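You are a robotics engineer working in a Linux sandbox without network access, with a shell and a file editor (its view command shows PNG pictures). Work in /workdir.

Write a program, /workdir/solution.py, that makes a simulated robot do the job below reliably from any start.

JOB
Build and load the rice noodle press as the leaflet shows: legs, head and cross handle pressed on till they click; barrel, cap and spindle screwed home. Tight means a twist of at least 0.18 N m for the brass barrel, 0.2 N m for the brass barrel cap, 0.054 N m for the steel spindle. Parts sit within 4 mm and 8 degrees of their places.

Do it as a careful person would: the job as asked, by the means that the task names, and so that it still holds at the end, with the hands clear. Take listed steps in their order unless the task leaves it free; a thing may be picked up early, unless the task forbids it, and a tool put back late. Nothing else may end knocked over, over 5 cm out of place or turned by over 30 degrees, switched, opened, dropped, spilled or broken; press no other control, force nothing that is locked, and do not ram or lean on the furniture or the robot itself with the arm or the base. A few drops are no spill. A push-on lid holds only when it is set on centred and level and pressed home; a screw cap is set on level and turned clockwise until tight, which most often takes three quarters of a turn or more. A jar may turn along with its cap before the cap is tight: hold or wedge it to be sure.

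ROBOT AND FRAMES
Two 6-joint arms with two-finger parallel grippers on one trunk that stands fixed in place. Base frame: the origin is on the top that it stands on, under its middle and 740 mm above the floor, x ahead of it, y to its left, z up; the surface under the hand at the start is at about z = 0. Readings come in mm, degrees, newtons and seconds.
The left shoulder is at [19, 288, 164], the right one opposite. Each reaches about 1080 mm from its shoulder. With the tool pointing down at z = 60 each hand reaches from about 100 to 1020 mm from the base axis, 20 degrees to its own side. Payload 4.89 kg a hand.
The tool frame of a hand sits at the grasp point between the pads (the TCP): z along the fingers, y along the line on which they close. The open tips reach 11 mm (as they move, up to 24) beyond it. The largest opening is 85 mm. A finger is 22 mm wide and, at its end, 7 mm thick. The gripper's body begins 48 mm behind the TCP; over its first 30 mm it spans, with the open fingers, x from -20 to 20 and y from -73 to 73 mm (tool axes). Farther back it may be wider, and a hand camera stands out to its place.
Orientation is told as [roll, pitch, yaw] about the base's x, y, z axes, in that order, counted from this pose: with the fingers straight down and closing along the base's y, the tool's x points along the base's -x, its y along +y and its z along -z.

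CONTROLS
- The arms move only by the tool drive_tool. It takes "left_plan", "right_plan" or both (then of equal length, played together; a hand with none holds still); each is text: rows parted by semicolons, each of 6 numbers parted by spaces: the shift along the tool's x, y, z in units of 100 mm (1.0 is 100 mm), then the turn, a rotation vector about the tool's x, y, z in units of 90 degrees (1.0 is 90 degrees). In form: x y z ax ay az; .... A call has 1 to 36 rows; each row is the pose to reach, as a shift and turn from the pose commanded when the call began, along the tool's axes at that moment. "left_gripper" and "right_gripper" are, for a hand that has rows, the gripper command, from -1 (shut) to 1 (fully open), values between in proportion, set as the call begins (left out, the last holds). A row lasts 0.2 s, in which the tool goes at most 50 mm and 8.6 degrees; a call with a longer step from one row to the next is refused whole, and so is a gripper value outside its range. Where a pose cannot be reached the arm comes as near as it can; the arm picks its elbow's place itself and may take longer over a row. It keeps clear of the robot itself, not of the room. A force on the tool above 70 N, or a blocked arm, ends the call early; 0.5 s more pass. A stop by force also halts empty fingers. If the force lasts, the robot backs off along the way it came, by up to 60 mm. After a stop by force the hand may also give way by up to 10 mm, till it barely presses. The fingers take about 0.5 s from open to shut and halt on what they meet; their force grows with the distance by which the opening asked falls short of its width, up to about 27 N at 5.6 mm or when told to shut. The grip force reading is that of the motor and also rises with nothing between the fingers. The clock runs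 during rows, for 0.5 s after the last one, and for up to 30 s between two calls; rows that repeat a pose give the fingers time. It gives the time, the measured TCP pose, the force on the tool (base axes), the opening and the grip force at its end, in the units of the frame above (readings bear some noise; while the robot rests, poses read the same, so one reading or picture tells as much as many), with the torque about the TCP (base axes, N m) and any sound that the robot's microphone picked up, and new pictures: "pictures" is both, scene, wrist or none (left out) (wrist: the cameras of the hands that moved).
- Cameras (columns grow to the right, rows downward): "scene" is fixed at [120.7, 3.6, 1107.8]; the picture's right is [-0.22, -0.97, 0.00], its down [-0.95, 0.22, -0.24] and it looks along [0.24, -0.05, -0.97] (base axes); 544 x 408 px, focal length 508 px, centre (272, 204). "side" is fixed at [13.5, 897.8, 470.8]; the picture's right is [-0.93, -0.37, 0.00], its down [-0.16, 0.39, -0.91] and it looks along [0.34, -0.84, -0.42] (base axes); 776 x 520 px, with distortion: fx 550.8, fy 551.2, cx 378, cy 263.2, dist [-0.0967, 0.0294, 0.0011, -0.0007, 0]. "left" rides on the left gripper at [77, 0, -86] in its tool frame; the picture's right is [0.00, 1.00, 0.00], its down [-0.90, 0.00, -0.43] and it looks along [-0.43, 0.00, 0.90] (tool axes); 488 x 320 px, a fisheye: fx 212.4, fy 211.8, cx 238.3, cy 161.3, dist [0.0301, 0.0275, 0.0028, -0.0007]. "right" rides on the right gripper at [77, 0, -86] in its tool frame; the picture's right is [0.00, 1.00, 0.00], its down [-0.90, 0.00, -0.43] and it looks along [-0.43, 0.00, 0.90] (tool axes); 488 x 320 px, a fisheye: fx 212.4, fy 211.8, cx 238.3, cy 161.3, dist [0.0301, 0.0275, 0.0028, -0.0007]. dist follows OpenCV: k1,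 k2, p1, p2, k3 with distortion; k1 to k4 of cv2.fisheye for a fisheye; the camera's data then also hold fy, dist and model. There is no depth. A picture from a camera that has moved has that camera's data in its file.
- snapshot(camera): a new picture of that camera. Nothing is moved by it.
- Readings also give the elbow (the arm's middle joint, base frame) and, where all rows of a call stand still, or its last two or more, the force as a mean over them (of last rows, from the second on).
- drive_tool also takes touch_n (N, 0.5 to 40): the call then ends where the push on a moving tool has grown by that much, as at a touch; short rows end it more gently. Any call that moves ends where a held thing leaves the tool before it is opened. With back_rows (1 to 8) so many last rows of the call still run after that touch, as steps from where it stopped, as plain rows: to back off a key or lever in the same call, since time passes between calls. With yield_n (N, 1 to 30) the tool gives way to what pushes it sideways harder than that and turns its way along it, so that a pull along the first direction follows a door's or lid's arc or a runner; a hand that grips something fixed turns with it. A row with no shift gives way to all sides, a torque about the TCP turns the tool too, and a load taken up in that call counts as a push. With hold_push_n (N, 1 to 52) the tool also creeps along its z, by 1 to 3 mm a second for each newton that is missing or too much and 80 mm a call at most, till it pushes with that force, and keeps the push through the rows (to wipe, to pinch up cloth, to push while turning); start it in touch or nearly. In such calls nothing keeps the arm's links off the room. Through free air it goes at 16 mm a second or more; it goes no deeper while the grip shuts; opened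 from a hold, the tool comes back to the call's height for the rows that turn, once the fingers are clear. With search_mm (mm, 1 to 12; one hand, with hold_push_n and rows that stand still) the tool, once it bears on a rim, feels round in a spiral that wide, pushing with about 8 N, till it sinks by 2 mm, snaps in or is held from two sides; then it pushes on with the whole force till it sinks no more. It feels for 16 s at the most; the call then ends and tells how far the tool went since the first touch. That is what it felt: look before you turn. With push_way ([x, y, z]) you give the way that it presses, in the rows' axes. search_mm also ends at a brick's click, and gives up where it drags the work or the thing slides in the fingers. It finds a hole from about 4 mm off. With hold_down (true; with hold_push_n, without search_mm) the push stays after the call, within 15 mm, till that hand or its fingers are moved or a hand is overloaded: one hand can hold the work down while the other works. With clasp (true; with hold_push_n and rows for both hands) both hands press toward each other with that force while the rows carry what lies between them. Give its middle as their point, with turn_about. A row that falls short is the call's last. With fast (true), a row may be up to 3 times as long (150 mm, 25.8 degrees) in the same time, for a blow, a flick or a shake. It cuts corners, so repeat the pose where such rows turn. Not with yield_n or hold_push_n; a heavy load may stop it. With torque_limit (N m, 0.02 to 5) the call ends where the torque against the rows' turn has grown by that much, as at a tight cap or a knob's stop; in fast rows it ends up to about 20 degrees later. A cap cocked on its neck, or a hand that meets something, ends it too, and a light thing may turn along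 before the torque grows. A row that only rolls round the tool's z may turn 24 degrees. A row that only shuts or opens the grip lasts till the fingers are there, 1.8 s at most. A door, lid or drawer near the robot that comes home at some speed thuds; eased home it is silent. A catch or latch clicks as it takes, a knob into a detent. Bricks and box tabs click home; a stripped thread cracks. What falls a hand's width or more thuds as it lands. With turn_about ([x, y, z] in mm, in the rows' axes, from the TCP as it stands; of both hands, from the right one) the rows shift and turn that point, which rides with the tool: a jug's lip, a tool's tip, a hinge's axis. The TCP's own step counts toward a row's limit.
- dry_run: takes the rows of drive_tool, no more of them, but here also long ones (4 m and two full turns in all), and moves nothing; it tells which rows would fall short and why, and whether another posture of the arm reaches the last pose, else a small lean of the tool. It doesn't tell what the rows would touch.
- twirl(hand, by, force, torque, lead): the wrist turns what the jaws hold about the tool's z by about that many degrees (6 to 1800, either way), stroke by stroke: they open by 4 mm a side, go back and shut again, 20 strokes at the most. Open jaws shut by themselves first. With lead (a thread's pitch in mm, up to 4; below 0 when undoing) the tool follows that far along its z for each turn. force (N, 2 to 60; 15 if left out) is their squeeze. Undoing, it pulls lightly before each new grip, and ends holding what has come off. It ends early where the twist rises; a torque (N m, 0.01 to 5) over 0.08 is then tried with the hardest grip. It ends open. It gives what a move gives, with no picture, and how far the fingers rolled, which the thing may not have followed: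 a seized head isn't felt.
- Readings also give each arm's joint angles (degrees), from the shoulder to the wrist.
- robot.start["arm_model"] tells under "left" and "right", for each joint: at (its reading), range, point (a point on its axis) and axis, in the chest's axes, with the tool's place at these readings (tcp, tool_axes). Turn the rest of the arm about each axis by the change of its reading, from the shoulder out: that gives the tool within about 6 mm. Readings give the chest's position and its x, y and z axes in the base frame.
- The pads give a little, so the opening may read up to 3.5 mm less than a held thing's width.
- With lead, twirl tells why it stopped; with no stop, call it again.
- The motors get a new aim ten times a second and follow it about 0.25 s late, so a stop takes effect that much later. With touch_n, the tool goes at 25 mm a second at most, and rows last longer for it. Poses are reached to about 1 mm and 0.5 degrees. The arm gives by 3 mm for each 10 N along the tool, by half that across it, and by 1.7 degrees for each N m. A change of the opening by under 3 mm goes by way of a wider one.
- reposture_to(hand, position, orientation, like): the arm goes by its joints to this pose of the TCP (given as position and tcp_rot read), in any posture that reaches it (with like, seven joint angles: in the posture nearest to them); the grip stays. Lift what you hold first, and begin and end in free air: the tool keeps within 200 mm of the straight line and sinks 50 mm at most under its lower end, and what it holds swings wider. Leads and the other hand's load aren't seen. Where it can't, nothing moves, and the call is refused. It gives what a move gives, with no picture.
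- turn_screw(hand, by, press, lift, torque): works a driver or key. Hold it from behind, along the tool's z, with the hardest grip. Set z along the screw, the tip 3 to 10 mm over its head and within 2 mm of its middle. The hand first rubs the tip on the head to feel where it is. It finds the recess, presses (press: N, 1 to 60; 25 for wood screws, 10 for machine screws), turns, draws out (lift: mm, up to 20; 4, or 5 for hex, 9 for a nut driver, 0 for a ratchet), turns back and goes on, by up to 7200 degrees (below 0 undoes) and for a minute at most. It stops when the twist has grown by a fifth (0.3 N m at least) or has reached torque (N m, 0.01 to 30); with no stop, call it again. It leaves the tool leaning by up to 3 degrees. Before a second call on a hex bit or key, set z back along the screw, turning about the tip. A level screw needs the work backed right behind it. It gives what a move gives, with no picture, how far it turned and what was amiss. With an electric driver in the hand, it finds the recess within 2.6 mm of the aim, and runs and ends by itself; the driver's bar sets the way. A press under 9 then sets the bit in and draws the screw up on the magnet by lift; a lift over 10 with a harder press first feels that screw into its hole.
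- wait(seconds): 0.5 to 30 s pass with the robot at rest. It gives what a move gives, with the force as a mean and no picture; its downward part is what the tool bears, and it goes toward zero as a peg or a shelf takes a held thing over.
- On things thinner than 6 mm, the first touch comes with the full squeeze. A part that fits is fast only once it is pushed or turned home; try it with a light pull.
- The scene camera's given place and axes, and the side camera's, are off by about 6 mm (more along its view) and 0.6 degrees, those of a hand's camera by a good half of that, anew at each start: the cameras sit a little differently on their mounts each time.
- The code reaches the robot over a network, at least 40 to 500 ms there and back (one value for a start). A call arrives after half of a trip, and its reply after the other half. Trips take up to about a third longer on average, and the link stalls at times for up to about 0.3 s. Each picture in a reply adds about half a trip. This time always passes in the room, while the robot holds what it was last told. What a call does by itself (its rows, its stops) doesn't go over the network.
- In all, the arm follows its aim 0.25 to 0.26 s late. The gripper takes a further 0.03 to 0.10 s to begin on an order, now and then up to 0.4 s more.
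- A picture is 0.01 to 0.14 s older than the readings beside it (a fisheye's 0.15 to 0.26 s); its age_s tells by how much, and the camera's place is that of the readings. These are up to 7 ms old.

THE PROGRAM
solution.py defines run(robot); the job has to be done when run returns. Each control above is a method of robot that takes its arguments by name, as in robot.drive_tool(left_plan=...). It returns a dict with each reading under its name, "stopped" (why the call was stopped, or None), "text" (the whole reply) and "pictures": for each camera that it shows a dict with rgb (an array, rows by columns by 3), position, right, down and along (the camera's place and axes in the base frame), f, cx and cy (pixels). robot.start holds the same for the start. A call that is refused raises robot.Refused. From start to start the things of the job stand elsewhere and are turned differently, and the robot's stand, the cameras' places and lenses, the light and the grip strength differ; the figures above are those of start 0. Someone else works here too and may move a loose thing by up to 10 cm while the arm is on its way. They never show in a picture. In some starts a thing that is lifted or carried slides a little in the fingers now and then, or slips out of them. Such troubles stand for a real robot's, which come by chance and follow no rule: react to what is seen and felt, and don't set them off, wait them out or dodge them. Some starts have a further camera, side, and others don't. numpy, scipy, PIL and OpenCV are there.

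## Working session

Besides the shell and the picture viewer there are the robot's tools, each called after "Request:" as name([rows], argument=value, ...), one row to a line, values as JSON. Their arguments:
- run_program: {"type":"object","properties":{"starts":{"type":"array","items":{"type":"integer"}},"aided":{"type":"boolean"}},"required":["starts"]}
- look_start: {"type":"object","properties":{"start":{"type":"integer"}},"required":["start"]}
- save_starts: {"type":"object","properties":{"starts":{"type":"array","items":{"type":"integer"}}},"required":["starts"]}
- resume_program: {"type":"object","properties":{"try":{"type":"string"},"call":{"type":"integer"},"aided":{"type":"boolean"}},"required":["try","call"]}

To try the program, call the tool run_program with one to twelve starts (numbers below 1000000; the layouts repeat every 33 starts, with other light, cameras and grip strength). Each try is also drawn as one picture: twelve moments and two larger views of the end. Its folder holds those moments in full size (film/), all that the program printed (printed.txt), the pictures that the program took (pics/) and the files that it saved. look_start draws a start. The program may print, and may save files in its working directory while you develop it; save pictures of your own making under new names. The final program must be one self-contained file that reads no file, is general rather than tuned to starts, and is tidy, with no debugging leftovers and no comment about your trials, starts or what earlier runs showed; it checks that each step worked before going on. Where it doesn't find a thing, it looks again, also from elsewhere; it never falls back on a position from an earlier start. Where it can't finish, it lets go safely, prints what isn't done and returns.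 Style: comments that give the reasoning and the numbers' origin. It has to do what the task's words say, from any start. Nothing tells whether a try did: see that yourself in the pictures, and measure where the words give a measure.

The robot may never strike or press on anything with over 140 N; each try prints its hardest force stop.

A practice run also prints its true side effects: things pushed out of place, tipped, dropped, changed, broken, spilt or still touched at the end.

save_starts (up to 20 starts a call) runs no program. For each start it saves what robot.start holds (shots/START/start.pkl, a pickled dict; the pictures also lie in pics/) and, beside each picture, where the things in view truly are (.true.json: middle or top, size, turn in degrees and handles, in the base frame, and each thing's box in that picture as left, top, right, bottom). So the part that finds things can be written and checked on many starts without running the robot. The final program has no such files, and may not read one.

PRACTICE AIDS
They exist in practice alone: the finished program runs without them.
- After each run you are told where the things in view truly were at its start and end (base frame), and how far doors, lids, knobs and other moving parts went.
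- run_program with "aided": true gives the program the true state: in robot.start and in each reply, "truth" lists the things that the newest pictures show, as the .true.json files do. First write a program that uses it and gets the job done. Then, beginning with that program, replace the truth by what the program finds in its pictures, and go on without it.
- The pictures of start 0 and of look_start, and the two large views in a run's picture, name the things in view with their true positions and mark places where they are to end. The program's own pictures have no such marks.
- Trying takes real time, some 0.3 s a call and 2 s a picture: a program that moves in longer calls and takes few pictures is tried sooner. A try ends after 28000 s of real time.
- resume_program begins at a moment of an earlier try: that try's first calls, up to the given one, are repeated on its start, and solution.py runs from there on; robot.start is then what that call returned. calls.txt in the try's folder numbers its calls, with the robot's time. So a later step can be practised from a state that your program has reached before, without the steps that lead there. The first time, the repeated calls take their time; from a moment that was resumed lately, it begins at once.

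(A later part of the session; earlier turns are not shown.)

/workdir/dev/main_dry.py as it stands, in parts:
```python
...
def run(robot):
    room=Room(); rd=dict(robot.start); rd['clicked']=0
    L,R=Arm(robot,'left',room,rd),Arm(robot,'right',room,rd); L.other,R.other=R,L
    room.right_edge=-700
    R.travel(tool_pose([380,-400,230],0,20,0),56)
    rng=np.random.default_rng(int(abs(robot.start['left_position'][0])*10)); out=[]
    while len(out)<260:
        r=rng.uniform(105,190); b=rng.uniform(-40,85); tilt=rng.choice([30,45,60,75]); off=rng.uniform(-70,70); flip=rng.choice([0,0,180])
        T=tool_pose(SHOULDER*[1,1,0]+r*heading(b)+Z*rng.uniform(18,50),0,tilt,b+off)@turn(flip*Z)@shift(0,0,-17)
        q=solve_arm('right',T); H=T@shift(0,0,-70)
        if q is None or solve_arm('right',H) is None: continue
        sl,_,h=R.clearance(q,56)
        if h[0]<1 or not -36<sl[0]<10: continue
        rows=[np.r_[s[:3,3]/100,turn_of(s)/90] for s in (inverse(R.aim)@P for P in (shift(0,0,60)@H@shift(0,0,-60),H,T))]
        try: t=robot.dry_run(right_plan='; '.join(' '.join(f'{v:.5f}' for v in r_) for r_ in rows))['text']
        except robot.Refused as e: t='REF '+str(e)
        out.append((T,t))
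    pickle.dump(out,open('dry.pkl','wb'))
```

```bash
cd /workdir; cat runs/028_start0/notes.txt; cat runs/028_start27/notes.txt
```

```text
[36|71] survey -570.0 480.0 doubted {'left board', 'base'} [array([-1.8,  3. ,  7.5,  0.1, -0.1,  0.1]), array([ 0.9, -0.7, -0.2,  0.1,  0.1, -0. ])] leaflet [573.  90. 132.] 0.85; right board [ 328. -240.   17.] 0.96; disc [ 237. -150.   23.] 0.82; handle [ 322. -295.   27.] 1.04; head [253. 395.  21.] 0.63 t0; dish [231. 187.  22.] 0.97 t2; barrel [ 422. -218.   46.] 0.77; cap [ 246. -234.   23.] 0.78; piston [ 167. -163.   13.] 1.21; dough [ 428. -364.   29.] 1.39; spindle [ 393. -125.   44.] 0.84; leg 1 [505. -81.  10.] 0.80 t90; leg 2 [508. -11.   9.] 0.79 t91; leg 3 [512.  84.  10.] 0.73 t96
[36|71] SEARCH base
[72|173] found base [319.5   9.1   9.9] 0.50 tilt 0 err[-0.5  0.1 -1.1] tilt 0/0
[72|173] SEARCH left board
[108|257] found left board [322.3 281.1  12.2] 1.02 tilt 0 err[-0.7 -0.9  0.2] tilt 0/0
[112|273] inspect leg 1 1.18 tilt 88 err[  93.2 -274.9  -44.7] tilt 88/0
[113|305] END real 634 cpu 106
[36|66] survey -575.0 480.0 doubted {'base'} [array([-0.2,  0.1, -4.5,  0.5,  0.3, -0.2]), array([ 0.8, -2.2, -0.4, -0.4,  0.1,  0.1])] leaflet [584.  79. 132.] 1.28; left board [308. 312.  12.] 0.63; right board [ 327. -240.   17.] 1.06; leg 1 [406. 230.  49.] 0.66; leg 2 [400. 300.  50.] 0.57; leg 3 [394. 369.  49.] 0.60; disc [ 237. -151.   22.] 0.81; handle [ 322. -295.   27.] 1.06; head [312. 470.  20.] 0.55 t8; dish [275. 218.  24.] 0.91 t4; barrel [ 434. -203.   46.] 0.70; cap [ 509. -293.   11.] 0.90; piston [ 270. -233.   25.] 0.93; dough [ 323. -148.   29.] 1.50; spindle [ 171. -312.   32.] 0.93
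[36|66] SEARCH base
[72|163] found base [281.9  37.2  10.3] 0.53 tilt 0 err[-1.1  0.2 -0.7] tilt 0/0
[72|163] PLAN leg 1 left ((50, 14), 345, 0, 0) 1 
[74|178] confirm leg 1 0.62 moved 0.3 err[-0.2  1.3 -0.5] tilt 0/0
[84|194] load 0.37 d [-0.6  0.3 -0.1] [ 0.1 -0.  -0. ] err[-0.3  0.6  0.2] tilt 0/1
[84|194] confirm base 0.50 moved 0.5 err[-1.1  0.6 -0.9] tilt 0/0
[90|204] lower want 0.0 got 0.0 calls 1 xy [-0.   0.8] clicked 1
[93|207] seated leg 1 True err[-1.  -0.  -0.5] tilt 0/0 clicked 1
[93|207] PLAN leg 2 left ((50, 14), 345, 0, 0) 1 
[95|210] confirm leg 2 0.59 moved 0.5 err[ 0.   1.  -0.5] tilt 0/0
[105|227] load 0.51 d [ 2.4  0.5 -3.1] [ 0.1 -1.  -0. ] err[-2.5  2.   2.6] tilt 1/0
[105|227] confirm base 0.67 moved 0.4 err[-0.7  0.8 -1.1] tilt 0/0
[111|236] lower want 0.0 got 0.0 calls 1 xy [-2.5  1.3] clicked 2
[114|240] seated leg 2 True err[-0.2  0.4 -0.5] tilt 0/0 clicked 2
[114|240] PLAN leg 3 left ((50, 14), 0, 0, 0) 1 
[116|244] confirm leg 3 0.54 moved 0.2 err[-0.5  0.6 -0.5] tilt 0/0
[125|260] load 0.51 d [0.6 0.3 0. ] [0.  0.4 0. ] err[-0.5  0.4 -0.8] tilt 0/0
[125|260] confirm base 0.64 moved 0.4 err[-0.4  0.7 -1.3] tilt 0/0
[131|270] lower want 0.0 got 0.0 calls 1 xy [-0.  0.] clicked 3
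[134|274] seated leg 3 True err[ 0.3  0.6 -0.6] tilt 0/0 clicked 3
[138|281] inspect dish 1.12 tilt 3 err[1.  0.9 1.6] tilt 3/0
[138|281] PLAN dish left ((14, 5), 135, 0, 180) 12 
[140|288] confirm dish 0.88 moved 4.8 err[-3.7 -0.4  1.8] tilt 3/0
[144|296] inspect dish 1.13 tilt 3 err[1.  1.2 1.9] tilt 3/0
[144|296] PLAN dish left ((14, 5), 150, 0, 180) 12 
[146|303] confirm dish 0.90 moved 5.1 err[-3.4 -1.4  2.1] tilt 3/0
[155|319] load 0.75 d [ 0.2  1.1 -0.8] [-2.  -1.  -0.9] err[-2.   0.7  2.9] tilt 2/4
[155|319] confirm base 0.54 moved 0.2 err[-0.6  0.6 -1.3] tilt 0/0
[162|344] lower want 0.0 got 3.3 calls 2 xy [-0.8  0.5] clicked 3
[165|348] load 0.76 d [-0.2 -0.2  0.2] [ 0.6 -0.6 -0.2] err[-1.8  1.1  2.7] tilt 1/1
[165|348] confirm base 0.47 moved 0.2 err[-0.6  0.8 -1.5] tilt 0/0
[172|374] lower want 0.0 got 2.9 calls 2 xy [-3.8  2.8] clicked 3
[175|378] seated dish True err[ 0.4 -1.2 -2. ] tilt 0/1 clicked 3
[179|386] inspect head 0.70 tilt 8 err[ 0.7 -0.2 -0.1] tilt 8/8
[179|386] PLAN head left ((17, 6), 0, 0, 0) 29 
[181|399] confirm head 0.62 moved 0.6 err[0.5 0.1 0.4] tilt 8/8
[190|416] load 0.49 d [ 0.1  0.6 -0.6] [-0.2 -1.2 -0.1] err[ 0.4  0.9 -1.1] tilt 0/1
[190|416] confirm base 0.88 moved 0.2 err[-0.7  0.7 -1.6] tilt 1/0
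[196|426] lower want 0.0 got 0.0 calls 1 xy [ 0.  -0.1] clicked 3
[199|430] seated head True err[-0.   0.8 -1.6] tilt 1/0 clicked 3
[203|438] press [283.  38.  95.] 3 -> 3
[207|446] press [247. -24.  82.] 3 -> 4
[207|446] PLAN disc right ((4, 2.7), 45, 0, 0) 1 
[210|456] confirm disc 1.18 moved 0.8 err[-0.2 -0.5 -0.3] tilt 0/0
[220|472] load 1.17 d [-0.7  0.1  0.1] [-0.1  1.   0. ] err[0.6 0.2 0.1] tilt 2/1
[220|472] confirm base 1.17 moved 0.4 err[-0.8  0.3 -1.5] tilt 0/0
[220|472] mate [-0.8 -0.4]
[226|481] lower want 15.8 got 16.0 calls 1 xy [-0.  0.] clicked 4
[229|484] seated disc True err[ 0.7  0.5 -1. ] tilt 0/0 clicked 4
[229|484] PLAN barrel right ((54, 10), 15, 0, 0) 1 
[231|488] confirm barrel 0.69 moved 0.6 err[-1.2 -0.4 -0.3] tilt 0/0
[241|504] load 0.45 d [0.7 0.2 0.2] [ 0.   1.1 -0. ] err[-0.5 -0.5  0.2] tilt 1/0
[241|504] confirm base 1.30 moved 0.1 err[-0.8  0.3 -1.4] tilt 0/0
[241|504] mate [-0.8 -0.8]
[247|513] lower want 6.0 got 7.1 calls 1 xy [-0.1 -0.2] clicked 3
[299|593] screwed barrel calls 52 clicked 4
[300|593] seated barrel True err[-0.2  0.6 -0.9] tilt 0/0 clicked 4
[300|593] PLAN dough right ((26, 5), 30, 0, 0) 6 
[302|597] confirm dough 1.40 moved 0.2 err[-0.5 -0.2  0.1] tilt 0/0
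[310|612] load 1.17 d [-2.3 -0.1  2.6] [ 0.1 -0.2  0. ] err[ 0.8  0.3 -1.3] tilt 0/0
[310|612] confirm base 1.29 moved 0.1 err[-0.7  0.3 -1.4] tilt 0/0
[310|612] mate [-0.7 -0.5]
[316|622] lower want 45.5 got 45.4 calls 1 xy [ 0.5 -0.5] clicked 4
[319|626] seated dough True err[-0.3  2.6 -0.9] tilt 0/0 clicked 4
[319|626] PLAN piston right ((20, 6), 15, 0, 0) 12 
[321|629] confirm piston 1.11 moved 0.5 err[-0.7 -0.4  0. ] tilt 0/0
[331|646] load 1.27 d [-1.5  0.   2.5] [-0.   3.6 -0. ] err[ 0.6  0.4 -1.6] tilt 4/1
[331|646] confirm base 1.36 moved 0.1 err[-0.8  0.3 -1.4] tilt 0/0
[331|646] mate [-0.8 -1.2]
[335|661] lower want 19.2 got 19.1 calls 2 xy [0.8 0.1] clicked 2
[338|665] seated piston True err[-0.2  0.6 -0.9] tilt 0/0 clicked 2
[342|673] press [283.  38. 153.] 2 -> 2
[346|682] press [246. -25.  83.] 2 -> 3
[350|691] press [247. 100.  82.] 3 -> 4
[350|691] PLAN cap right ((9.5, 3.5), 0, 0, 0) 14 
[352|696] confirm cap 0.92 moved 0.7 err[ 0.1 -0.3 -0.4] tilt 0/0
[362|713] load 0.74 d [0.6 0.3 0.4] [-0.1  1.2  0. ] err[-0.4 -0.2 -0.3] tilt 1/0
[362|713] confirm base 1.29 moved 0.1 err[-0.8  0.3 -1.3] tilt 0/0
[362|713] mate [-0.3  0.2]
[368|722] lower want 6.0 got 6.4 calls 1 xy [-0.  -0.6] clicked 4
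[425|806] screwed cap calls 57 clicked 0
[426|806] seated cap True err[-0.2  0.7 -1.3] tilt 0/0 clicked 0
[430|814] press [283.  38. 167.] 0 -> 2
[434|823] press [246. -25.  82.] 2 -> 3
[438|833] press [247. 100.  82.] 3 -> 2
[442|843] press [355.  37.  82.] 2 -> 3
[446|852] press [283.  38. 167.] 3 -> 2
[450|860] press [246. -25.  82.] 2 -> 3
[454|870] press [247. 100.  82.] 3 -> 3
[458|880] press [355.  37.  82.] 3 -> 3
[462|889] press [283.  38. 167.] 3 -> 3
[466|898] press [246. -25.  82.] 3 -> 3
[470|908] press [247. 100.  82.] 3 -> 3
[474|918] press [355.  37.  82.] 3 -> 2
[478|927] press [283.  38. 167.] 2 -> 3
[482|935] press [246. -25.  82.] 3 -> 3
[486|945] press [247. 100.  82.] 3 -> 3
[490|955] press [355.  37.  82.] 3 -> 3
[490|955] PLAN spindle right ((47, 6), 30, 30, 0) 37 
[492|959] confirm spindle 0.91 moved 0.5 err[-0.3 -0.4  0.2] tilt 0/0
[502|975] load 0.69 d [-0.4  0.  -0.3] [0. 0. 0.] err[-0.3  0.3  1.1] tilt 0/1
[502|975] confirm base 1.29 moved 0.0 err[-0.8  0.3 -1.3] tilt 0/0
[502|975] mate [-1.  -0.7]
[508|983] lower want 20.0 got 21.3 calls 1 xy [ 0.5 -0. ] clicked 2
[581|1089] screwed spindle calls 73 clicked 0
[582|1089] seated spindle True err[-0.1  0.8 -1.8] tilt 0/0 clicked 0
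[586|1097] press [283.  38. 210.] 0 -> 3
[590|1106] press [246. -25.  82.] 3 -> 4
[590|1106] PLAN handle right ((9, 6), 0, 0, 0) 11 
[592|1110] confirm handle 1.00 moved 0.3 err[-0.8 -0.4 -0.4] tilt 0/0
[601|1125] load 1.00 d [0.3 0.6 0. ] [-0.   0.8  0.2] err[-0.7  0.1  0.1] tilt 1/0
[601|1125] confirm base 1.24 moved 0.1 err[-0.7  0.3 -1.3] tilt 0/0
[601|1125] mate [-0.8 -0. ]
[607|1134] lower want 0.0 got 0.0 calls 1 xy [-0.1 -0.9] clicked 5
[610|1138] seated handle True err[-0.   0.7 -1. ] tilt 0/0 clicked 5
[614|1146] press [283.  38. 216.] 5 -> 5
[618|1156] press [246. -25.  82.] 5 -> 5
[622|1166] press [247. 100.  82.] 5 -> 5
[626|1176] press [355.  37.  82.] 5 -> 5
[627|1183] END real 3214 cpu 122
```

View /workdir/runs/028_start27/film.png

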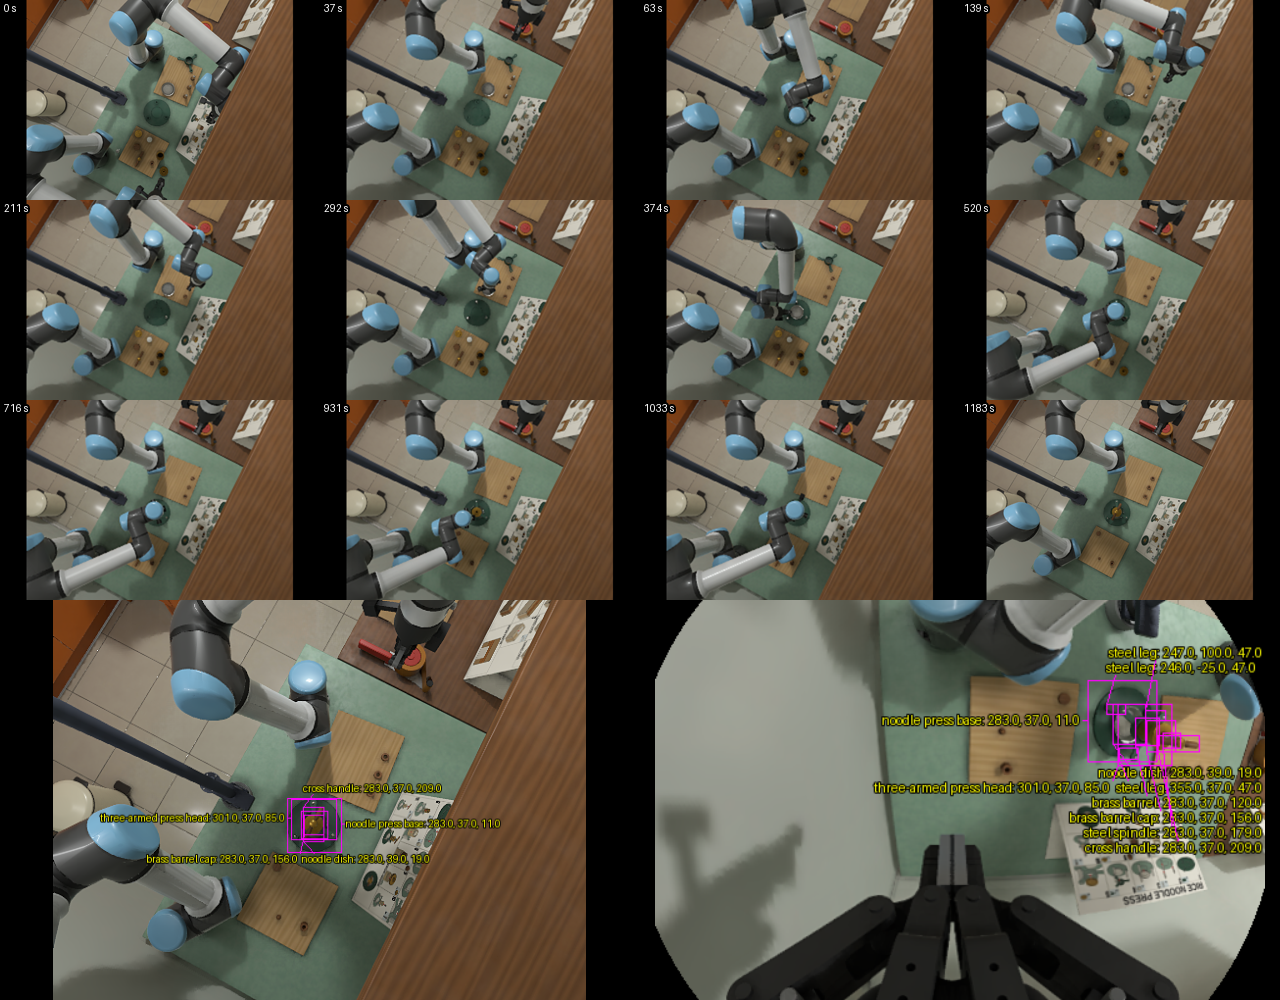

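```bash
cd /workdir && grep -n "heard" runs/028_start27/log.txt | sed -e 's/right_plan=//; s/left_plan=//; s/drive //' | cut -c1-230
```

```text
105:#90 t=203.6 touch_n=12 11r[-0.00016 -0.00025 0.183 0 0 0] | [353.3, 37.7, 71.1] [0.1, -0.1, -30.2] F[0.2, 0.7, 0.2] T-0.03 w16.5 ['heard: snap', "stopped in row 11 (left hand): the force on the tool changed by as much as was a
139:#111 t=235.8 touch_n=12 11r[-0.00334 -0.00035 0.184 0 0 0] | [247.0, 99.5, 70.8] [0.2, 1.4, -30.4] F[-5.7, 3.8, 1.9] T0.01 w16.2 ['heard: snap', "stopped in row 8 (left hand): the force on the tool changed by as much as was as
170:#131 t=269.7 touch_n=12 10r[-0.00188 0.00149 0.175 0 0 0] | [246.3, -24.7, 71.0] [-0.4, 0.2, -45.5] F[-0.8, 1.6, 6.3] T-0.01 w16.9 ['heard: snap']
268:#196 t=426.4 touch_n=12 10r[-0.00402 0.00092 0.155 0 0 0] | [283.8, 37.2, 100.8] [-0.1, 2.1, -0.4] F[1.5, -0.9, -3.5] T0.0 w60.6 ['heard: pop, snap', "stopped in row 10 (left hand): the force on the tool changed by as much as 
281:#206 t=443.3 touch_n=10 10r[0 0 0.16 -0 0 0] | [246.5, -23.9, 107.2] [-0.2, 0.0, 0.0] F[-0.8, -0.1, 1.3] T0.03 w0.2 ['heard: snap', "stopped in row 5 (left hand): the force on the tool changed by as much as was asked; the comm
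350:#247 t=513.3 touch_n=4 9r[0.00172 -0.00029 0.128 0 0 0] | [281.9, 36.2, 157.2] [0.0, -0.7, 44.5] F[-0.2, -0.4, -3.3] T-0.01 w50.8 ['heard: pop', "stopped in row 6 (right hand): the force on the tool changed by as much as was a
352:#248 t=516.3 hold_push_n=4 push_way=[0.0122, 0.0, 0.9999] 12r[-0.0013 0.00632 3e-05 0.0154 -0.00028 0.8] | [281.7, 37.0, 156.9] [-0.2, -1.1, -27.7] F[-0.8, 1.1, -0.7] T-0.01 w50.8 ['heard: pop, pop']
357:#253 t=522.9 1r[0 0 0 0 0 0] right_gripper=-1.0 | [281.8, 36.3, 156.4] [-0.2, -0.3, 74.7] F[1.5, 1.2, 0.2] T0.0 w50.1 ['heard: pop, snap']
358:#254 t=525.1 hold_push_n=4 torque_limit=0.28 8r[0 0 0 -0 -0 1.78] | [281.8, 36.8, 155.4] [0.0, 0.1, -85.2] F[3.1, 0.0, 3.2] T0.01 w50.1 ['heard: pop']
359:#255 t=526.1 1r[0 0 0 0 0 0] right_gripper=0.3952941176470588 | [281.0, 36.1, 154.4] [0.0, 0.1, -85.2] F[0.9, 0.2, -0.5] T0.03 w59.8 ['heard: snap']
363:#259 t=531.7 1r[0 0 0 0 0 0] right_gripper=-1.0 | [282.0, 36.7, 155.7] [-0.2, -0.1, 75.0] F[1.3, 1.0, 0.2] T0.02 w50.6 ['heard: snap, snap']
378:#274 t=553.5 hold_push_n=4 torque_limit=0.28 8r[0 0 0 0 -0 1.78] | [282.2, 36.3, 153.2] [0.0, 0.0, -84.8] F[1.1, 2.8, 2.9] T0.02 w50.9 ['heard: pop, pop, pop']
379:#275 t=555.5 1r[0 0 0 0 0 0] right_gripper=0.3952941176470588 | [282.1, 36.6, 152.9] [0.1, 0.1, -85.0] F[-0.4, 1.1, -0.4] T-0.03 w59.7 ['heard: snap, snap']
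384:#280 t=561.9 1r[0 0 0 0 0 0] right_gripper=-1.0 | [282.4, 36.2, 153.3] [-0.4, -0.1, 75.0] F[2.0, -3.9, 0.4] T-0.03 w51.1 ['heard: snap, snap']
465:#335 t=661.3 hold_push_n=9 search_mm=3.5 push_way=[0.0523, 0.0, 0.9986] 3r[0 0 0 0 0 0] | [279.5, 34.7, 177.0] [0.0, -2.2, 31.4] F[0.5, 0.9, 0.6] T-0.02 w40.3 ['the right tool went since the first touch: [0.1, -0.5, -0.1]', 'h
478:#345 t=679.4 touch_n=10 10r[0 0 0.16 -0 0 0] | [246.2, -25.1, 106.8] [0.1, 0.0, 30.1] F[0.5, -0.9, 0.1] T0.03 w0.2 ['heard: snap', "stopped in row 6 (right hand): the force on the tool changed by as much as was asked; the comm
483:#349 t=688.9 touch_n=10 10r[0 0 0.16 0 -0 0] | [247.9, 100.0, 107.2] [-0.2, 0.3, 60.0] F[0.5, -0.4, -0.3] T0.03 w0.2 ['heard: snap', "stopped in row 5 (right hand): the force on the tool changed by as much as was asked; the co
521:#377 t=736.1 hold_push_n=4 torque_limit=0.28 8r[0 0 0 0 -0 1.78] | [282.9, 37.0, 171.9] [0.0, -0.2, -85.5] F[0.7, -3.4, 2.8] T0.02 w59.8 ['heard: pop, pop, pop, pop']
522:#378 t=738.0 1r[0 0 0 0 0 0] right_gripper=0.6188235294117646 | [282.8, 36.8, 171.7] [0.1, -0.2, -85.6] F[-0.3, 0.9, 0.6] T-0.01 w68.9 ['heard: snap, snap']
527:#383 t=744.4 1r[0 0 0 0 0 0] right_gripper=-1.0 | [282.9, 37.5, 172.0] [0.1, -0.1, 74.9] F[-0.3, 0.2, 0.4] T-0.02 w59.9 ['heard: snap']
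543:#399 t=765.0 1r[0 0 0 0 0 0] right_gripper=-1.0 | [282.3, 38.1, 170.2] [0.2, 0.0, 74.9] F[0.1, 0.6, 0.1] T0.01 w59.4 ['heard: pop, pop']
544:#400 t=767.2 hold_push_n=4 torque_limit=0.28 8r[0 0 0 0 -0 1.78] | [282.0, 36.8, 169.4] [0.2, -0.1, -85.0] F[1.2, -3.5, 2.6] T0.04 w59.4 ['heard: pop']
545:#401 t=768.6 1r[0 0 0 0 0 0] right_gripper=0.6188235294117646 | [282.1, 36.6, 169.3] [0.1, 0.1, -85.0] F[-0.5, 0.2, -0.3] T-0.03 w68.9 ['heard: snap, snap']
550:#406 t=776.4 hold_push_n=4 torque_limit=0.28 8r[0 0 0 0 0 1.78] | [282.7, 37.6, 168.5] [0.1, 0.0, -85.2] F[0.2, -0.7, 3.7] T0.01 w58.7 ['heard: snap']
557:#413 t=784.6 1r[0 0 0 0 0 0] right_gripper=-1.0 | [282.0, 36.5, 169.0] [0.2, 0.1, 75.2] F[-0.6, -1.3, 0.2] T0.02 w59.3 ['heard: pop']
558:#414 t=789.2 hold_push_n=4 torque_limit=0.28 20r[0 0 0 0 -0 1.78] | [282.8, 37.6, 168.0] [0.1, 0.3, -84.7] F[1.7, 3.9, 4.5] T0.03 w59.3 ['heard: pop, pop, snap']
559:#415 t=791.1 1r[0 0 0 0 0 0] right_gripper=0.6188235294117646 | [282.7, 37.5, 167.8] [0.0, 0.3, -84.9] F[-0.7, 0.4, 1.4] T0.04 w68.8 ['heard: snap, pop, snap']
565:#421 t=798.5 1r[0 0 0 0 0 0] right_gripper=-1.0 | [282.7, 36.6, 167.3] [0.1, -0.3, 74.7] F[0.8, 0.1, -1.1] T-0.03 w58.8 ['heard: snap']
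566:#422 t=800.4 hold_push_n=4 torque_limit=0.28 20r[0 0 0 0 0 1.78] | [282.9, 36.8, 167.2] [0.2, -0.3, 35.4] F[0.8, -0.8, 1.1] T-0.24 w58.5 ['heard: pop, pop, pop', 'stopped in row 6 (right hand): the torque grew by the amount as
575:#429 t=812.1 touch_n=10 10r[0 0 0.16 0 0 0] | [283.0, 38.3, 191.4] [0.0, 0.0, 30.1] F[-0.2, -0.6, 0.4] T0.02 w9.3 ['heard: snap', "stopped in row 5 (right hand): the force on the tool changed by as much as was asked; the comma
576:#430 t=814.3 8r[0.00403 -0.00399 -0.498 0 0 0.00111] | [282.7, 37.8, 240.8] [0.0, -0.1, 30.1] F[-0.3, -0.3, -0.3] T-0.02 w9.3 ['heard: snap']
580:#433 t=820.8 touch_n=10 10r[0 0 0.16 0 0 0] | [246.3, -25.2, 106.9] [0.0, 0.0, 30.0] F[0.4, -0.5, 0.6] T0.01 w0.1 ['heard: snap', "stopped in row 5 (right hand): the force on the tool changed by as much as was asked; the comma
585:#437 t=830.8 touch_n=10 10r[0 0 0.16 -0 0 0] | [246.6, 99.6, 107.0] [-0.1, 0.1, 89.9] F[0.5, -0.1, 0.8] T-0.02 w0.1 ['heard: pop', "stopped in row 6 (right hand): the force on the tool changed by as much as was asked; the comm
590:#441 t=840.6 touch_n=10 10r[0 0 0.16 -0 0 0] | [355.0, 37.5, 107.1] [-0.2, 0.0, 30.5] F[-0.2, 1.0, 0.0] T0.02 w0.1 ['heard: snap', "stopped in row 6 (right hand): the force on the tool changed by as much as was asked; the comm
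595:#445 t=849.5 touch_n=10 10r[0 0 0.16 0 0 0] | [282.0, 38.5, 191.2] [0.3, 0.0, 30.0] F[-0.4, 0.1, 0.3] T-0.01 w9.9 ['heard: pop, pop, pop', "stopped in row 6 (right hand): the force on the tool changed by as much as was asked; 
596:#446 t=851.7 8r[-0.00363 -0.00811 -0.5 0.00333 0 -0] | [282.9, 36.9, 240.9] [-0.1, -0.1, 29.9] F[-0.1, -0.6, -0.3] T0.03 w9.9 ['heard: snap, snap']
600:#449 t=858.2 touch_n=10 10r[0 0 0.16 0 0 0] | [246.3, -24.6, 106.9] [-0.1, -0.1, 29.9] F[-0.5, 0.9, 0.3] T-0.01 w0.2 ['heard: snap', "stopped in row 6 (right hand): the force on the tool changed by as much as was asked; the co
630:#473 t=915.8 touch_n=10 10r[0 0 0.16 0 0 0] | [354.0, 36.6, 106.9] [0.1, 0.2, 30.0] F[-0.5, 0.1, 0.5] T-0.01 w0.2 ['heard: pop', "stopped in row 5 (right hand): the force on the tool changed by as much as was asked; the comman
636:#478 t=926.8 8r[-0.00592 -0.0013 -0.499 0 0.00333 -0] | [282.8, 37.5, 240.9] [-0.4, 0.1, 30.0] F[-0.1, -0.9, -0.7] T-0.01 w10.0 ['heard: snap']
677:#508 t=983.2 touch_n=4 7r[-0.0439 4e-05 0.0753 0 0 0] | [289.9, 41.3, 230.1] [-0.1, 30.0, 29.6] F[-0.3, 1.6, -0.6] T-0.03 w22.5 ['heard: pop', "stopped in row 5 (right hand): the force on the tool changed by as much as was ask
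679:#509 t=986.2 hold_push_n=4 push_way=[-0.5, 0.0015, 0.866] 12r[0.0515 -0.0808 0.0297 -0.4 -5e-05 0.693] | [288.4, 30.9, 229.0] [0.1, 29.8, -42.4] F[3.4, 0.7, 1.2] T-0.08 w22.5 ['heard: pop, snap, pop']
680:#510 t=987.4 1r[0 0 0 0 0 0] right_gripper=-0.2282352941176471 | [288.6, 31.0, 228.1] [-0.5, 30.0, -42.7] F[0.0, -1.0, 0.2] T0.02 w32.3 ['heard: snap, snap']
687:#517 t=1003.0 hold_push_n=4 torque_limit=0.13 8r[0 0 0 0 -0 1.78] | [282.6, 36.7, 228.9] [-0.2, -0.1, -85.0] F[0.3, -0.3, 3.2] T0.01 w22.8 ['heard: pop, pop']
688:#518 t=1004.1 1r[0 0 0 0 0 0] right_gripper=-0.2517647058823529 | [282.4, 36.5, 228.0] [-0.2, -0.2, -84.9] F[1.2, 1.1, 0.0] T-0.03 w31.7 ['heard: snap, snap']
703:#533 t=1022.6 hold_push_n=4 torque_limit=0.13 8r[0 0 0 0 -0 1.78] | [282.5, 36.8, 224.4] [0.0, 0.1, -85.0] F[-2.3, -2.4, 3.7] T-0.03 w22.8 ['heard: pop, pop, pop']
704:#534 t=1024.0 1r[0 0 0 0 0 0] right_gripper=-0.2517647058823529 | [282.2, 36.6, 224.3] [0.1, 0.1, -85.1] F[0.1, 0.0, -0.7] T0.01 w31.6 ['heard: snap']
709:#539 t=1029.8 1r[0 0 0 0 0 0] right_gripper=-1.0 | [282.1, 37.0, 224.1] [0.3, 0.0, 75.1] F[-0.3, -0.6, 1.3] T0.02 w22.8 ['heard: snap, snap']
710:#540 t=1032.0 hold_push_n=4 torque_limit=0.13 8r[0 0 0 0 -0 1.78] | [282.1, 37.9, 221.9] [0.1, 0.0, -85.0] F[0.1, 1.3, 2.3] T0.02 w22.8 ['heard: pop, pop']
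716:#546 t=1038.8 1r[0 0 0 0 0 0] right_gripper=-1.0 | [282.3, 37.1, 222.5] [0.3, 0.0, 75.3] F[-0.4, 0.0, 0.6] T0.02 w22.7 ['heard: snap, snap']
717:#547 t=1041.0 hold_push_n=4 torque_limit=0.13 8r[0 0 0 0 -0 1.78] | [282.7, 37.1, 220.3] [-0.1, 0.3, -84.8] F[-1.9, 2.2, 3.3] T0.02 w22.7 ['heard: pop, pop']
718:#548 t=1042.0 1r[0 0 0 0 0 0] right_gripper=-0.2517647058823529 | [282.4, 37.2, 219.0] [0.0, 0.2, -84.9] F[-0.7, -0.6, 0.1] T0.01 w31.3 ['heard: snap, pop']
724:#554 t=1048.7 1r[0 0 0 0 0 0] right_gripper=-1.0 | [282.4, 37.2, 220.5] [0.1, 0.1, 75.0] F[-0.2, -0.9, 2.6] T-0.03 w22.6 ['heard: snap, snap']
740:#570 t=1072.4 hold_push_n=4 torque_limit=0.13 20r[0 0 0 -0 0 1.78] | [282.9, 37.6, 213.1] [0.0, 0.0, -85.1] F[-1.1, 0.9, 3.0] T-0.02 w22.6 ['heard: pop, pop, pop']
741:#571 t=1073.9 1r[0 0 0 0 0 0] right_gripper=-0.2517647058823529 | [282.6, 37.4, 213.0] [0.0, 0.0, -85.4] F[0.6, 0.3, 0.7] T0.0 w31.7 ['heard: snap, snap, snap']
748:#578 t=1083.5 hold_push_n=4 torque_limit=0.13 20r[0 0 0 0 -0 1.78] | [282.7, 37.1, 211.7] [-0.3, -0.2, -13.2] F[-0.4, -1.2, 0.5] T-0.1 w22.6 ['heard: pop, pop', 'stopped in row 12 (right hand): the torque grew by the amount as
749:#579 t=1085.3 6r[0 0 0 -0 0 0.167] | [282.9, 37.8, 213.2] [-0.3, -0.1, -27.7] F[-1.0, -0.3, 2.8] T0.24 w22.8 ['heard: pop']
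757:#585 t=1094.5 touch_n=10 10r[0 0 0.16 -0 0 0] | [282.6, 37.9, 234.2] [-0.3, -0.1, -29.7] F[-0.5, 0.1, 1.6] T0.03 w0.3 ['heard: snap, snap, snap', "stopped in row 6 (right hand): the force on the tool changed by as much as was 
762:#589 t=1104.1 touch_n=10 10r[0 0 0.16 -0 -0 0] | [245.6, -23.6, 107.0] [0.3, 0.0, 29.9] F[-0.1, -1.0, 1.0] T0.0 w0.3 ['heard: snap', "stopped in row 5 (right hand): the force on the tool changed by as much as was asked; the co
789:#607 t=1134.5 touch_n=12 11r[0.00218 -0.00054 0.178 0 0 0] | [282.8, 36.8, 228.5] [-0.2, -0.5, 89.6] F[0.3, -0.6, 0.5] T0.02 w21.9 ['heard: snap', "stopped in row 11 (right hand): the force on the tool changed by as much as wa
```

```bash
cd /workdir && awk '/^#(36[3-9]|3[7-9][0-9]|4[01][0-9]|42[0-6]) /' runs/028_start27/log.txt | sed -e 's/right_plan=//; s/left_plan=//; s/drive //; s/right_gripper/g/' | cut -c1-260; ls runs/028_start27; head -5 runs/028_start27/calls.txt
```

```text
#363 t=715.9 5r[-0.00055 0.00148 0.276 0.00146 -0.0143 0.0003] | [282.2, 37.1, 195.8] [0.0, -1.0, 44.5] F[0.2, 0.5, -1.2] T0.0 w59.5 
#364 t=717.9 touch_n=4 7r[0.00202 0.0001 0.12 -0 -0 0] | [281.9, 38.0, 182.4] [0.0, -1.0, 44.5] F[1.0, 1.0, -1.8] T0.0 w59.5 
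#365 t=718.7 1r[-0.00373 -0.00561 -0.00654 0 0 0] | [282.0, 38.1, 183.0] [0.0, -1.0, 44.5] F[0.5, -0.8, -0.2] T-0.01 w59.5 
#366 t=719.5 1r[-0.00267 -0.00562 -0.00236 0 0 0] | [282.9, 38.6, 182.5] [0.0, -1.0, 44.5] F[-0.4, 0.0, -2.0] T0.01 w59.5 
#367 t=720.4 1r[0.00422 -0.0037 -0.00598 0 0 0] | [283.5, 37.7, 182.8] [0.0, -1.0, 44.5] F[0.2, 0.2, -1.7] T0.04 w59.5 
#368 t=722.2 touch_n=4 8r[0.00167 8e-05 0.0995 0 0 0] | [282.8, 37.2, 176.2] [0.0, -0.9, 44.5] F[-2.2, -0.7, 0.0] T0.0 w59.5 ["stopped in row 6 (right hand): the force on the tool changed by as much as was asked; the commanded pose now lies on the row's line, 
#369 t=725.2 hold_push_n=4 push_way=[0.0157, 0.0, 0.9999] 12r[0.00288 0.00103 -6e-05 0.0173 0.00124 0.8] | [282.8, 36.9, 175.8] [0.0, -1.2, -27.5] F[-1.4, -0.8, 3.4] T0.02 w59.5 
#370 t=726.9 1r[0 0 0 0 0 0] g=0.6188235294117646 | [282.8, 37.0, 175.8] [0.0, -1.2, -27.5] F[0.2, -0.7, 0.9] T0.03 w68.7 
#371 t=727.9 2r[0.00542 0.00146 0.0292 -0 0.0133 0] | [283.1, 37.0, 172.1] [-0.2, 0.0, -27.5] F[0.4, 0.2, 0.5] T0.04 w68.7 
#372 t=729.5 5r[0 0 0 0 -0 -1.14] | [283.1, 37.0, 171.9] [0.4, 0.2, 75.1] F[0.2, -0.9, 0.0] T0.02 w68.7 
#373 t=730.5 2r[-0.00049 0.00496 -0.00678 0.00311 -0.00156 0.00077] | [282.0, 36.4, 172.8] [0.0, -0.1, 74.9] F[0.5, 0.5, 0.9] T0.04 w68.7 
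#374 t=731.4 1r[-0.00656 -0.00143 -0.0005 0 0 0] | [282.2, 37.9, 172.7] [0.0, -0.1, 74.9] F[-0.2, 0.1, 0.3] T-0.02 w68.7 
#375 t=732.2 1r[0.00394 -0.00281 -0.00122 0 0 0] | [283.9, 37.6, 172.9] [0.0, -0.1, 74.9] F[-0.3, -0.2, 0.6] T0.0 w68.7 
#376 t=733.7 1r[0 0 0 0 0 0] g=-1.0 | [283.1, 37.7, 172.9] [0.1, -0.1, 74.9] F[-0.2, -0.1, 0.8] T0.02 w59.8 
#377 t=736.1 hold_push_n=4 torque_limit=0.28 8r[0 0 0 0 -0 1.78] | [282.9, 37.0, 171.9] [0.0, -0.2, -85.5] F[0.7, -3.4, 2.8] T0.02 w59.8 ['heard: pop, pop, pop, pop']
#378 t=738.0 1r[0 0 0 0 0 0] g=0.6188235294117646 | [282.8, 36.8, 171.7] [0.1, -0.2, -85.6] F[-0.3, 0.9, 0.6] T-0.01 w68.9 ['heard: snap, snap']
#379 t=738.8 1r[0.00286 -0.00438 -0.00083 -0 0.00222 -0] | [282.2, 37.6, 170.7] [-0.2, 0.2, -85.2] F[-1.1, -0.3, 0.7] T0.01 w68.9 
#380 t=741.0 8r[0 0 0 -0 0 -1.78] | [282.3, 38.8, 170.3] [0.1, -0.1, 75.6] F[-0.4, 0.3, 0.7] T0.01 w68.9 
#381 t=742.1 2r[0.0102 -0.00363 -0.0118 0.00078 0.00077 0.00467] | [282.4, 36.6, 171.6] [0.1, -0.1, 75.3] F[0.4, -0.3, -0.3] T0.01 w68.9 
#382 t=742.9 1r[-0.00449 0.00089 -0.00266 0 0 0] | [282.8, 37.6, 171.8] [0.1, -0.1, 75.3] F[0.2, -0.5, 0.4] T-0.03 w68.9 
#383 t=744.4 1r[0 0 0 0 0 0] g=-1.0 | [282.9, 37.5, 172.0] [0.1, -0.1, 74.9] F[-0.3, 0.2, 0.4] T-0.02 w59.9 ['heard: snap']
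#384 t=746.6 hold_push_n=4 torque_limit=0.28 8r[0 0 0 0 0 1.78] | [282.5, 37.4, 171.4] [0.1, -0.1, -85.1] F[0.4, -0.3, 3.9] T0.03 w59.9 
#385 t=747.6 1r[0 0 0 0 0 0] g=0.6188235294117646 | [282.6, 37.1, 170.2] [0.1, -0.1, -85.1] F[0.2, 0.9, 0.2] T-0.01 w68.8 
#386 t=748.5 1r[-0.00142 -0.00072 0.00308 0.00111 0.00111 0] | [282.7, 36.9, 169.2] [0.1, -0.1, -85.1] F[-0.1, 0.6, 0.8] T-0.03 w68.8 
#387 t=750.7 8r[0 0 0 0 -0 -1.78] | [282.5, 37.0, 169.4] [0.1, 0.0, 75.1] F[-0.4, 0.1, -0.1] T0.03 w68.8 
#388 t=751.7 2r[-0.00159 0.00087 -0.0118 0 0 0] | [282.2, 37.4, 170.2] [0.1, 0.0, 75.1] F[-0.2, -0.5, -0.9] T-0.01 w68.8 
#389 t=752.5 1r[0.00057 -0.00188 -0.00625 0 0 0] | [283.1, 37.9, 171.3] [0.1, 0.0, 75.1] F[0.3, -0.6, -0.3] T0.01 w68.8 
#390 t=753.3 1r[0.00557 0.00329 0.00146 0 0 0] | [282.0, 37.4, 170.9] [0.1, 0.0, 75.1] F[0.1, -0.7, 0.8] T-0.01 w68.8 
#391 t=754.8 1r[0 0 0 0 0 0] g=-1.0 | [282.4, 37.2, 171.1] [0.0, 0.1, 75.0] F[1.2, 0.3, 0.3] T-0.02 w59.7 
#392 t=757.0 hold_push_n=4 torque_limit=0.28 8r[0 0 0 0 -0 1.78] | [282.4, 37.1, 170.2] [0.0, 0.0, -85.0] F[1.2, 1.0, 2.0] T0.02 w59.7 
#393 t=758.0 1r[0 0 0 0 0 0] g=0.6188235294117646 | [281.9, 36.7, 168.5] [0.0, 0.0, -85.0] F[0.1, -0.8, 0.0] T0.0 w69.3 
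#394 t=758.8 1r[0.00147 0.00054 -4e-05 -0 0 0] | [283.0, 37.3, 168.7] [0.0, 0.0, -85.0] F[-0.5, 0.3, -0.7] T-0.02 w69.3 
#395 t=761.0 8r[0 0 0 0 -0 -1.78] | [282.7, 37.1, 169.3] [0.2, 0.0, 75.1] F[0.7, -1.2, 0.6] T-0.05 w69.3 
#396 t=761.8 1r[-0.00056 0.00205 -0.00632 0 0 0] | [282.6, 37.1, 169.2] [0.2, 0.0, 74.9] F[-0.1, -0.2, 0.4] T0.0 w69.3 
#397 t=762.6 1r[-0.00073 0.00138 -0.00702 0 0 0] | [282.6, 37.1, 169.3] [0.2, 0.0, 74.9] F[0.8, -0.6, 0.5] T-0.04 w69.3 
#398 t=763.5 1r[-0.00073 0.00137 -0.00632 0 0 0] | [281.9, 38.4, 170.0] [0.2, 0.0, 74.9] F[1.1, 0.6, 0.5] T-0.01 w69.3 
#399 t=765.0 1r[0 0 0 0 0 0] g=-1.0 | [282.3, 38.1, 170.2] [0.2, 0.0, 74.9] F[0.1, 0.6, 0.1] T0.01 w59.4 ['heard: pop, pop']
#400 t=767.2 hold_push_n=4 torque_limit=0.28 8r[0 0 0 0 -0 1.78] | [282.0, 36.8, 169.4] [0.2, -0.1, -85.0] F[1.2, -3.5, 2.6] T0.04 w59.4 ['heard: pop']
#401 t=768.6 1r[0 0 0 0 0 0] g=0.6188235294117646 | [282.1, 36.6, 169.3] [0.1, 0.1, -85.0] F[-0.5, 0.2, -0.3] T-0.03 w68.9 ['heard: snap, snap']
#402 t=769.5 1r[0.00411 0.00478 0.00086 0.00222 0.00111 0] | [282.5, 38.0, 168.3] [0.1, 0.0, -85.0] F[0.2, 0.4, 0.0] T0.0 w68.9 
#403 t=771.7 8r[0 0 0 0 -0 -1.78] | [282.2, 38.4, 168.1] [0.4, -0.2, 75.1] F[0.3, 0.4, 0.0] T0.0 w68.9 
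#404 t=772.7 2r[0.00731 -0.00364 -0.00855 0.00311 0.00155 0.00078] | [282.6, 37.5, 168.9] [0.0, 0.1, 75.1] F[-0.3, -0.2, -0.6] T-0.01 w68.9 
#405 t=774.2 1r[0 0 0 0 0 0] g=-1.0 | [282.7, 37.7, 169.1] [0.1, -0.1, 75.1] F[1.1, 0.3, -0.4] T0.04 w58.7 
#406 t=776.4 hold_push_n=4 torque_limit=0.28 8r[0 0 0 0 0 1.78] | [282.7, 37.6, 168.5] [0.1, 0.0, -85.2] F[0.2, -0.7, 3.7] T0.01 w58.7 ['heard: snap']
#407 t=777.4 1r[0 0 0 0 0 0] g=0.6188235294117646 | [282.7, 37.8, 167.0] [0.1, -0.1, -85.0] F[0.3, -0.4, 0.6] T0.02 w69.1 
#408 t=778.3 1r[-0.00326 -0.00288 0.00075 0.00111 0 0] | [282.7, 37.9, 167.1] [0.1, -0.1, -84.9] F[0.5, 0.0, 1.0] T-0.01 w69.1 
#409 t=780.5 8r[0 0 0 -0 -0 -1.78] | [282.6, 37.8, 166.3] [0.3, 0.1, 75.3] F[0.2, -0.6, 0.2] T0.0 w69.1 
#410 t=781.5 2r[0.00402 0.00018 -0.0149 0 0 0] | [282.7, 37.8, 167.5] [0.2, 0.1, 75.2] F[-0.1, -0.1, 0.8] T-0.02 w69.1 
#411 t=782.3 1r[0.00419 0.0008 -0.00646 0 0 0] | [282.9, 37.3, 169.0] [0.2, 0.1, 75.2] F[0.5, 0.0, -0.3] T0.01 w69.1 
#412 t=783.1 1r[0.00114 0.00301 0.00404 0 0 0] | [282.9, 37.3, 168.9] [0.2, 0.1, 75.2] F[-0.5, -0.5, 0.2] T0.05 w69.1 
#413 t=784.6 1r[0 0 0 0 0 0] g=-1.0 | [282.0, 36.5, 169.0] [0.2, 0.1, 75.2] F[-0.6, -1.3, 0.2] T0.02 w59.3 ['heard: pop']
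#414 t=789.2 hold_push_n=4 torque_limit=0.28 20r[0 0 0 0 -0 1.78] | [282.8, 37.6, 168.0] [0.1, 0.3, -84.7] F[1.7, 3.9, 4.5] T0.03 w59.3 ['heard: pop, pop, snap']
#415 t=791.1 1r[0 0 0 0 0 0] g=0.6188235294117646 | [282.7, 37.5, 167.8] [0.0, 0.3, -84.9] F[-0.7, 0.4, 1.4] T0.04 w68.8 ['heard: snap, pop, snap']
#416 t=792.0 1r[-0.00316 -0.00391 0.0046 0.00111 -0.00333 -0] | [281.7, 36.9, 165.8] [-0.2, -0.4, -84.9] F[-0.3, 0.1, 0.0] T-0.01 w68.8 
#417 t=794.2 8r[0 0 0 -0 0 -1.77] | [281.9, 36.4, 164.7] [0.1, 0.4, 75.4] F[-0.2, 0.0, 0.7] T0.01 w68.8 
#418 t=795.2 2r[-0.00658 -0.00213 -0.0199 0.00077 -0.00311 0.00311] | [282.2, 38.0, 167.4] [0.1, 0.4, 74.7] F[0.8, 1.3, 1.6] T-0.01 w68.8 
#419 t=796.2 2r[0.00462 -0.00301 -0.00094 0.00079 -0.00311 -0.00234] | [282.8, 36.7, 168.3] [0.1, -0.3, 74.7] F[-0.9, 0.2, 0.3] T0.0 w68.8 
#420 t=797.0 1r[-0.00303 0.00344 0.00536 0 0 0] | [282.7, 36.5, 167.1] [0.1, -0.3, 74.7] F[1.0, 0.5, -0.1] T0.0 w68.8 
#421 t=798.5 1r[0 0 0 0 0 0] g=-1.0 | [282.7, 36.6, 167.3] [0.1, -0.3, 74.7] F[0.8, 0.1, -1.1] T-0.03 w58.8 ['heard: snap']
#422 t=800.4 hold_push_n=4 torque_limit=0.28 20r[0 0 0 0 0 1.78] | [282.9, 36.8, 167.2] [0.2, -0.3, 35.4] F[0.8, -0.8, 1.1] T-0.24 w58.5 ['heard: pop, pop, pop', 'stopped in row 6 (right hand): the torque grew by the amount asked; the commanded pose is now the
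#423 t=802.2 6r[0 0 0 0 0 0.167] | [282.6, 37.1, 168.6] [0.0, -0.4, 21.3] F[0.1, 0.0, 3.9] T0.27 w58.5 
#424 t=803.7 1r[0 0 0 0 0 0] g=0.6423529411764706 | [282.5, 37.0, 168.5] [0.0, -0.4, 21.2] F[0.0, -0.1, 0.1] T0.01 w70.0 
#425 t=806.1 9r[0 0 -0.7 0 0 0] | [282.4, 36.3, 237.0] [0.0, -0.4, 20.7] F[1.3, 1.0, -0.2] T0.0 w70.0 
#426 t=None snaps camera=right 
calls.txt
film
film.png
log.txt
notes.txt
pics
printed.txt
solution.py
views.pkl
1 5.5 s drive_tool
2 7.3 s drive_tool
3 7.4 s snapshot
4 9.7 s drive_tool
5 9.8 s snapshot
```

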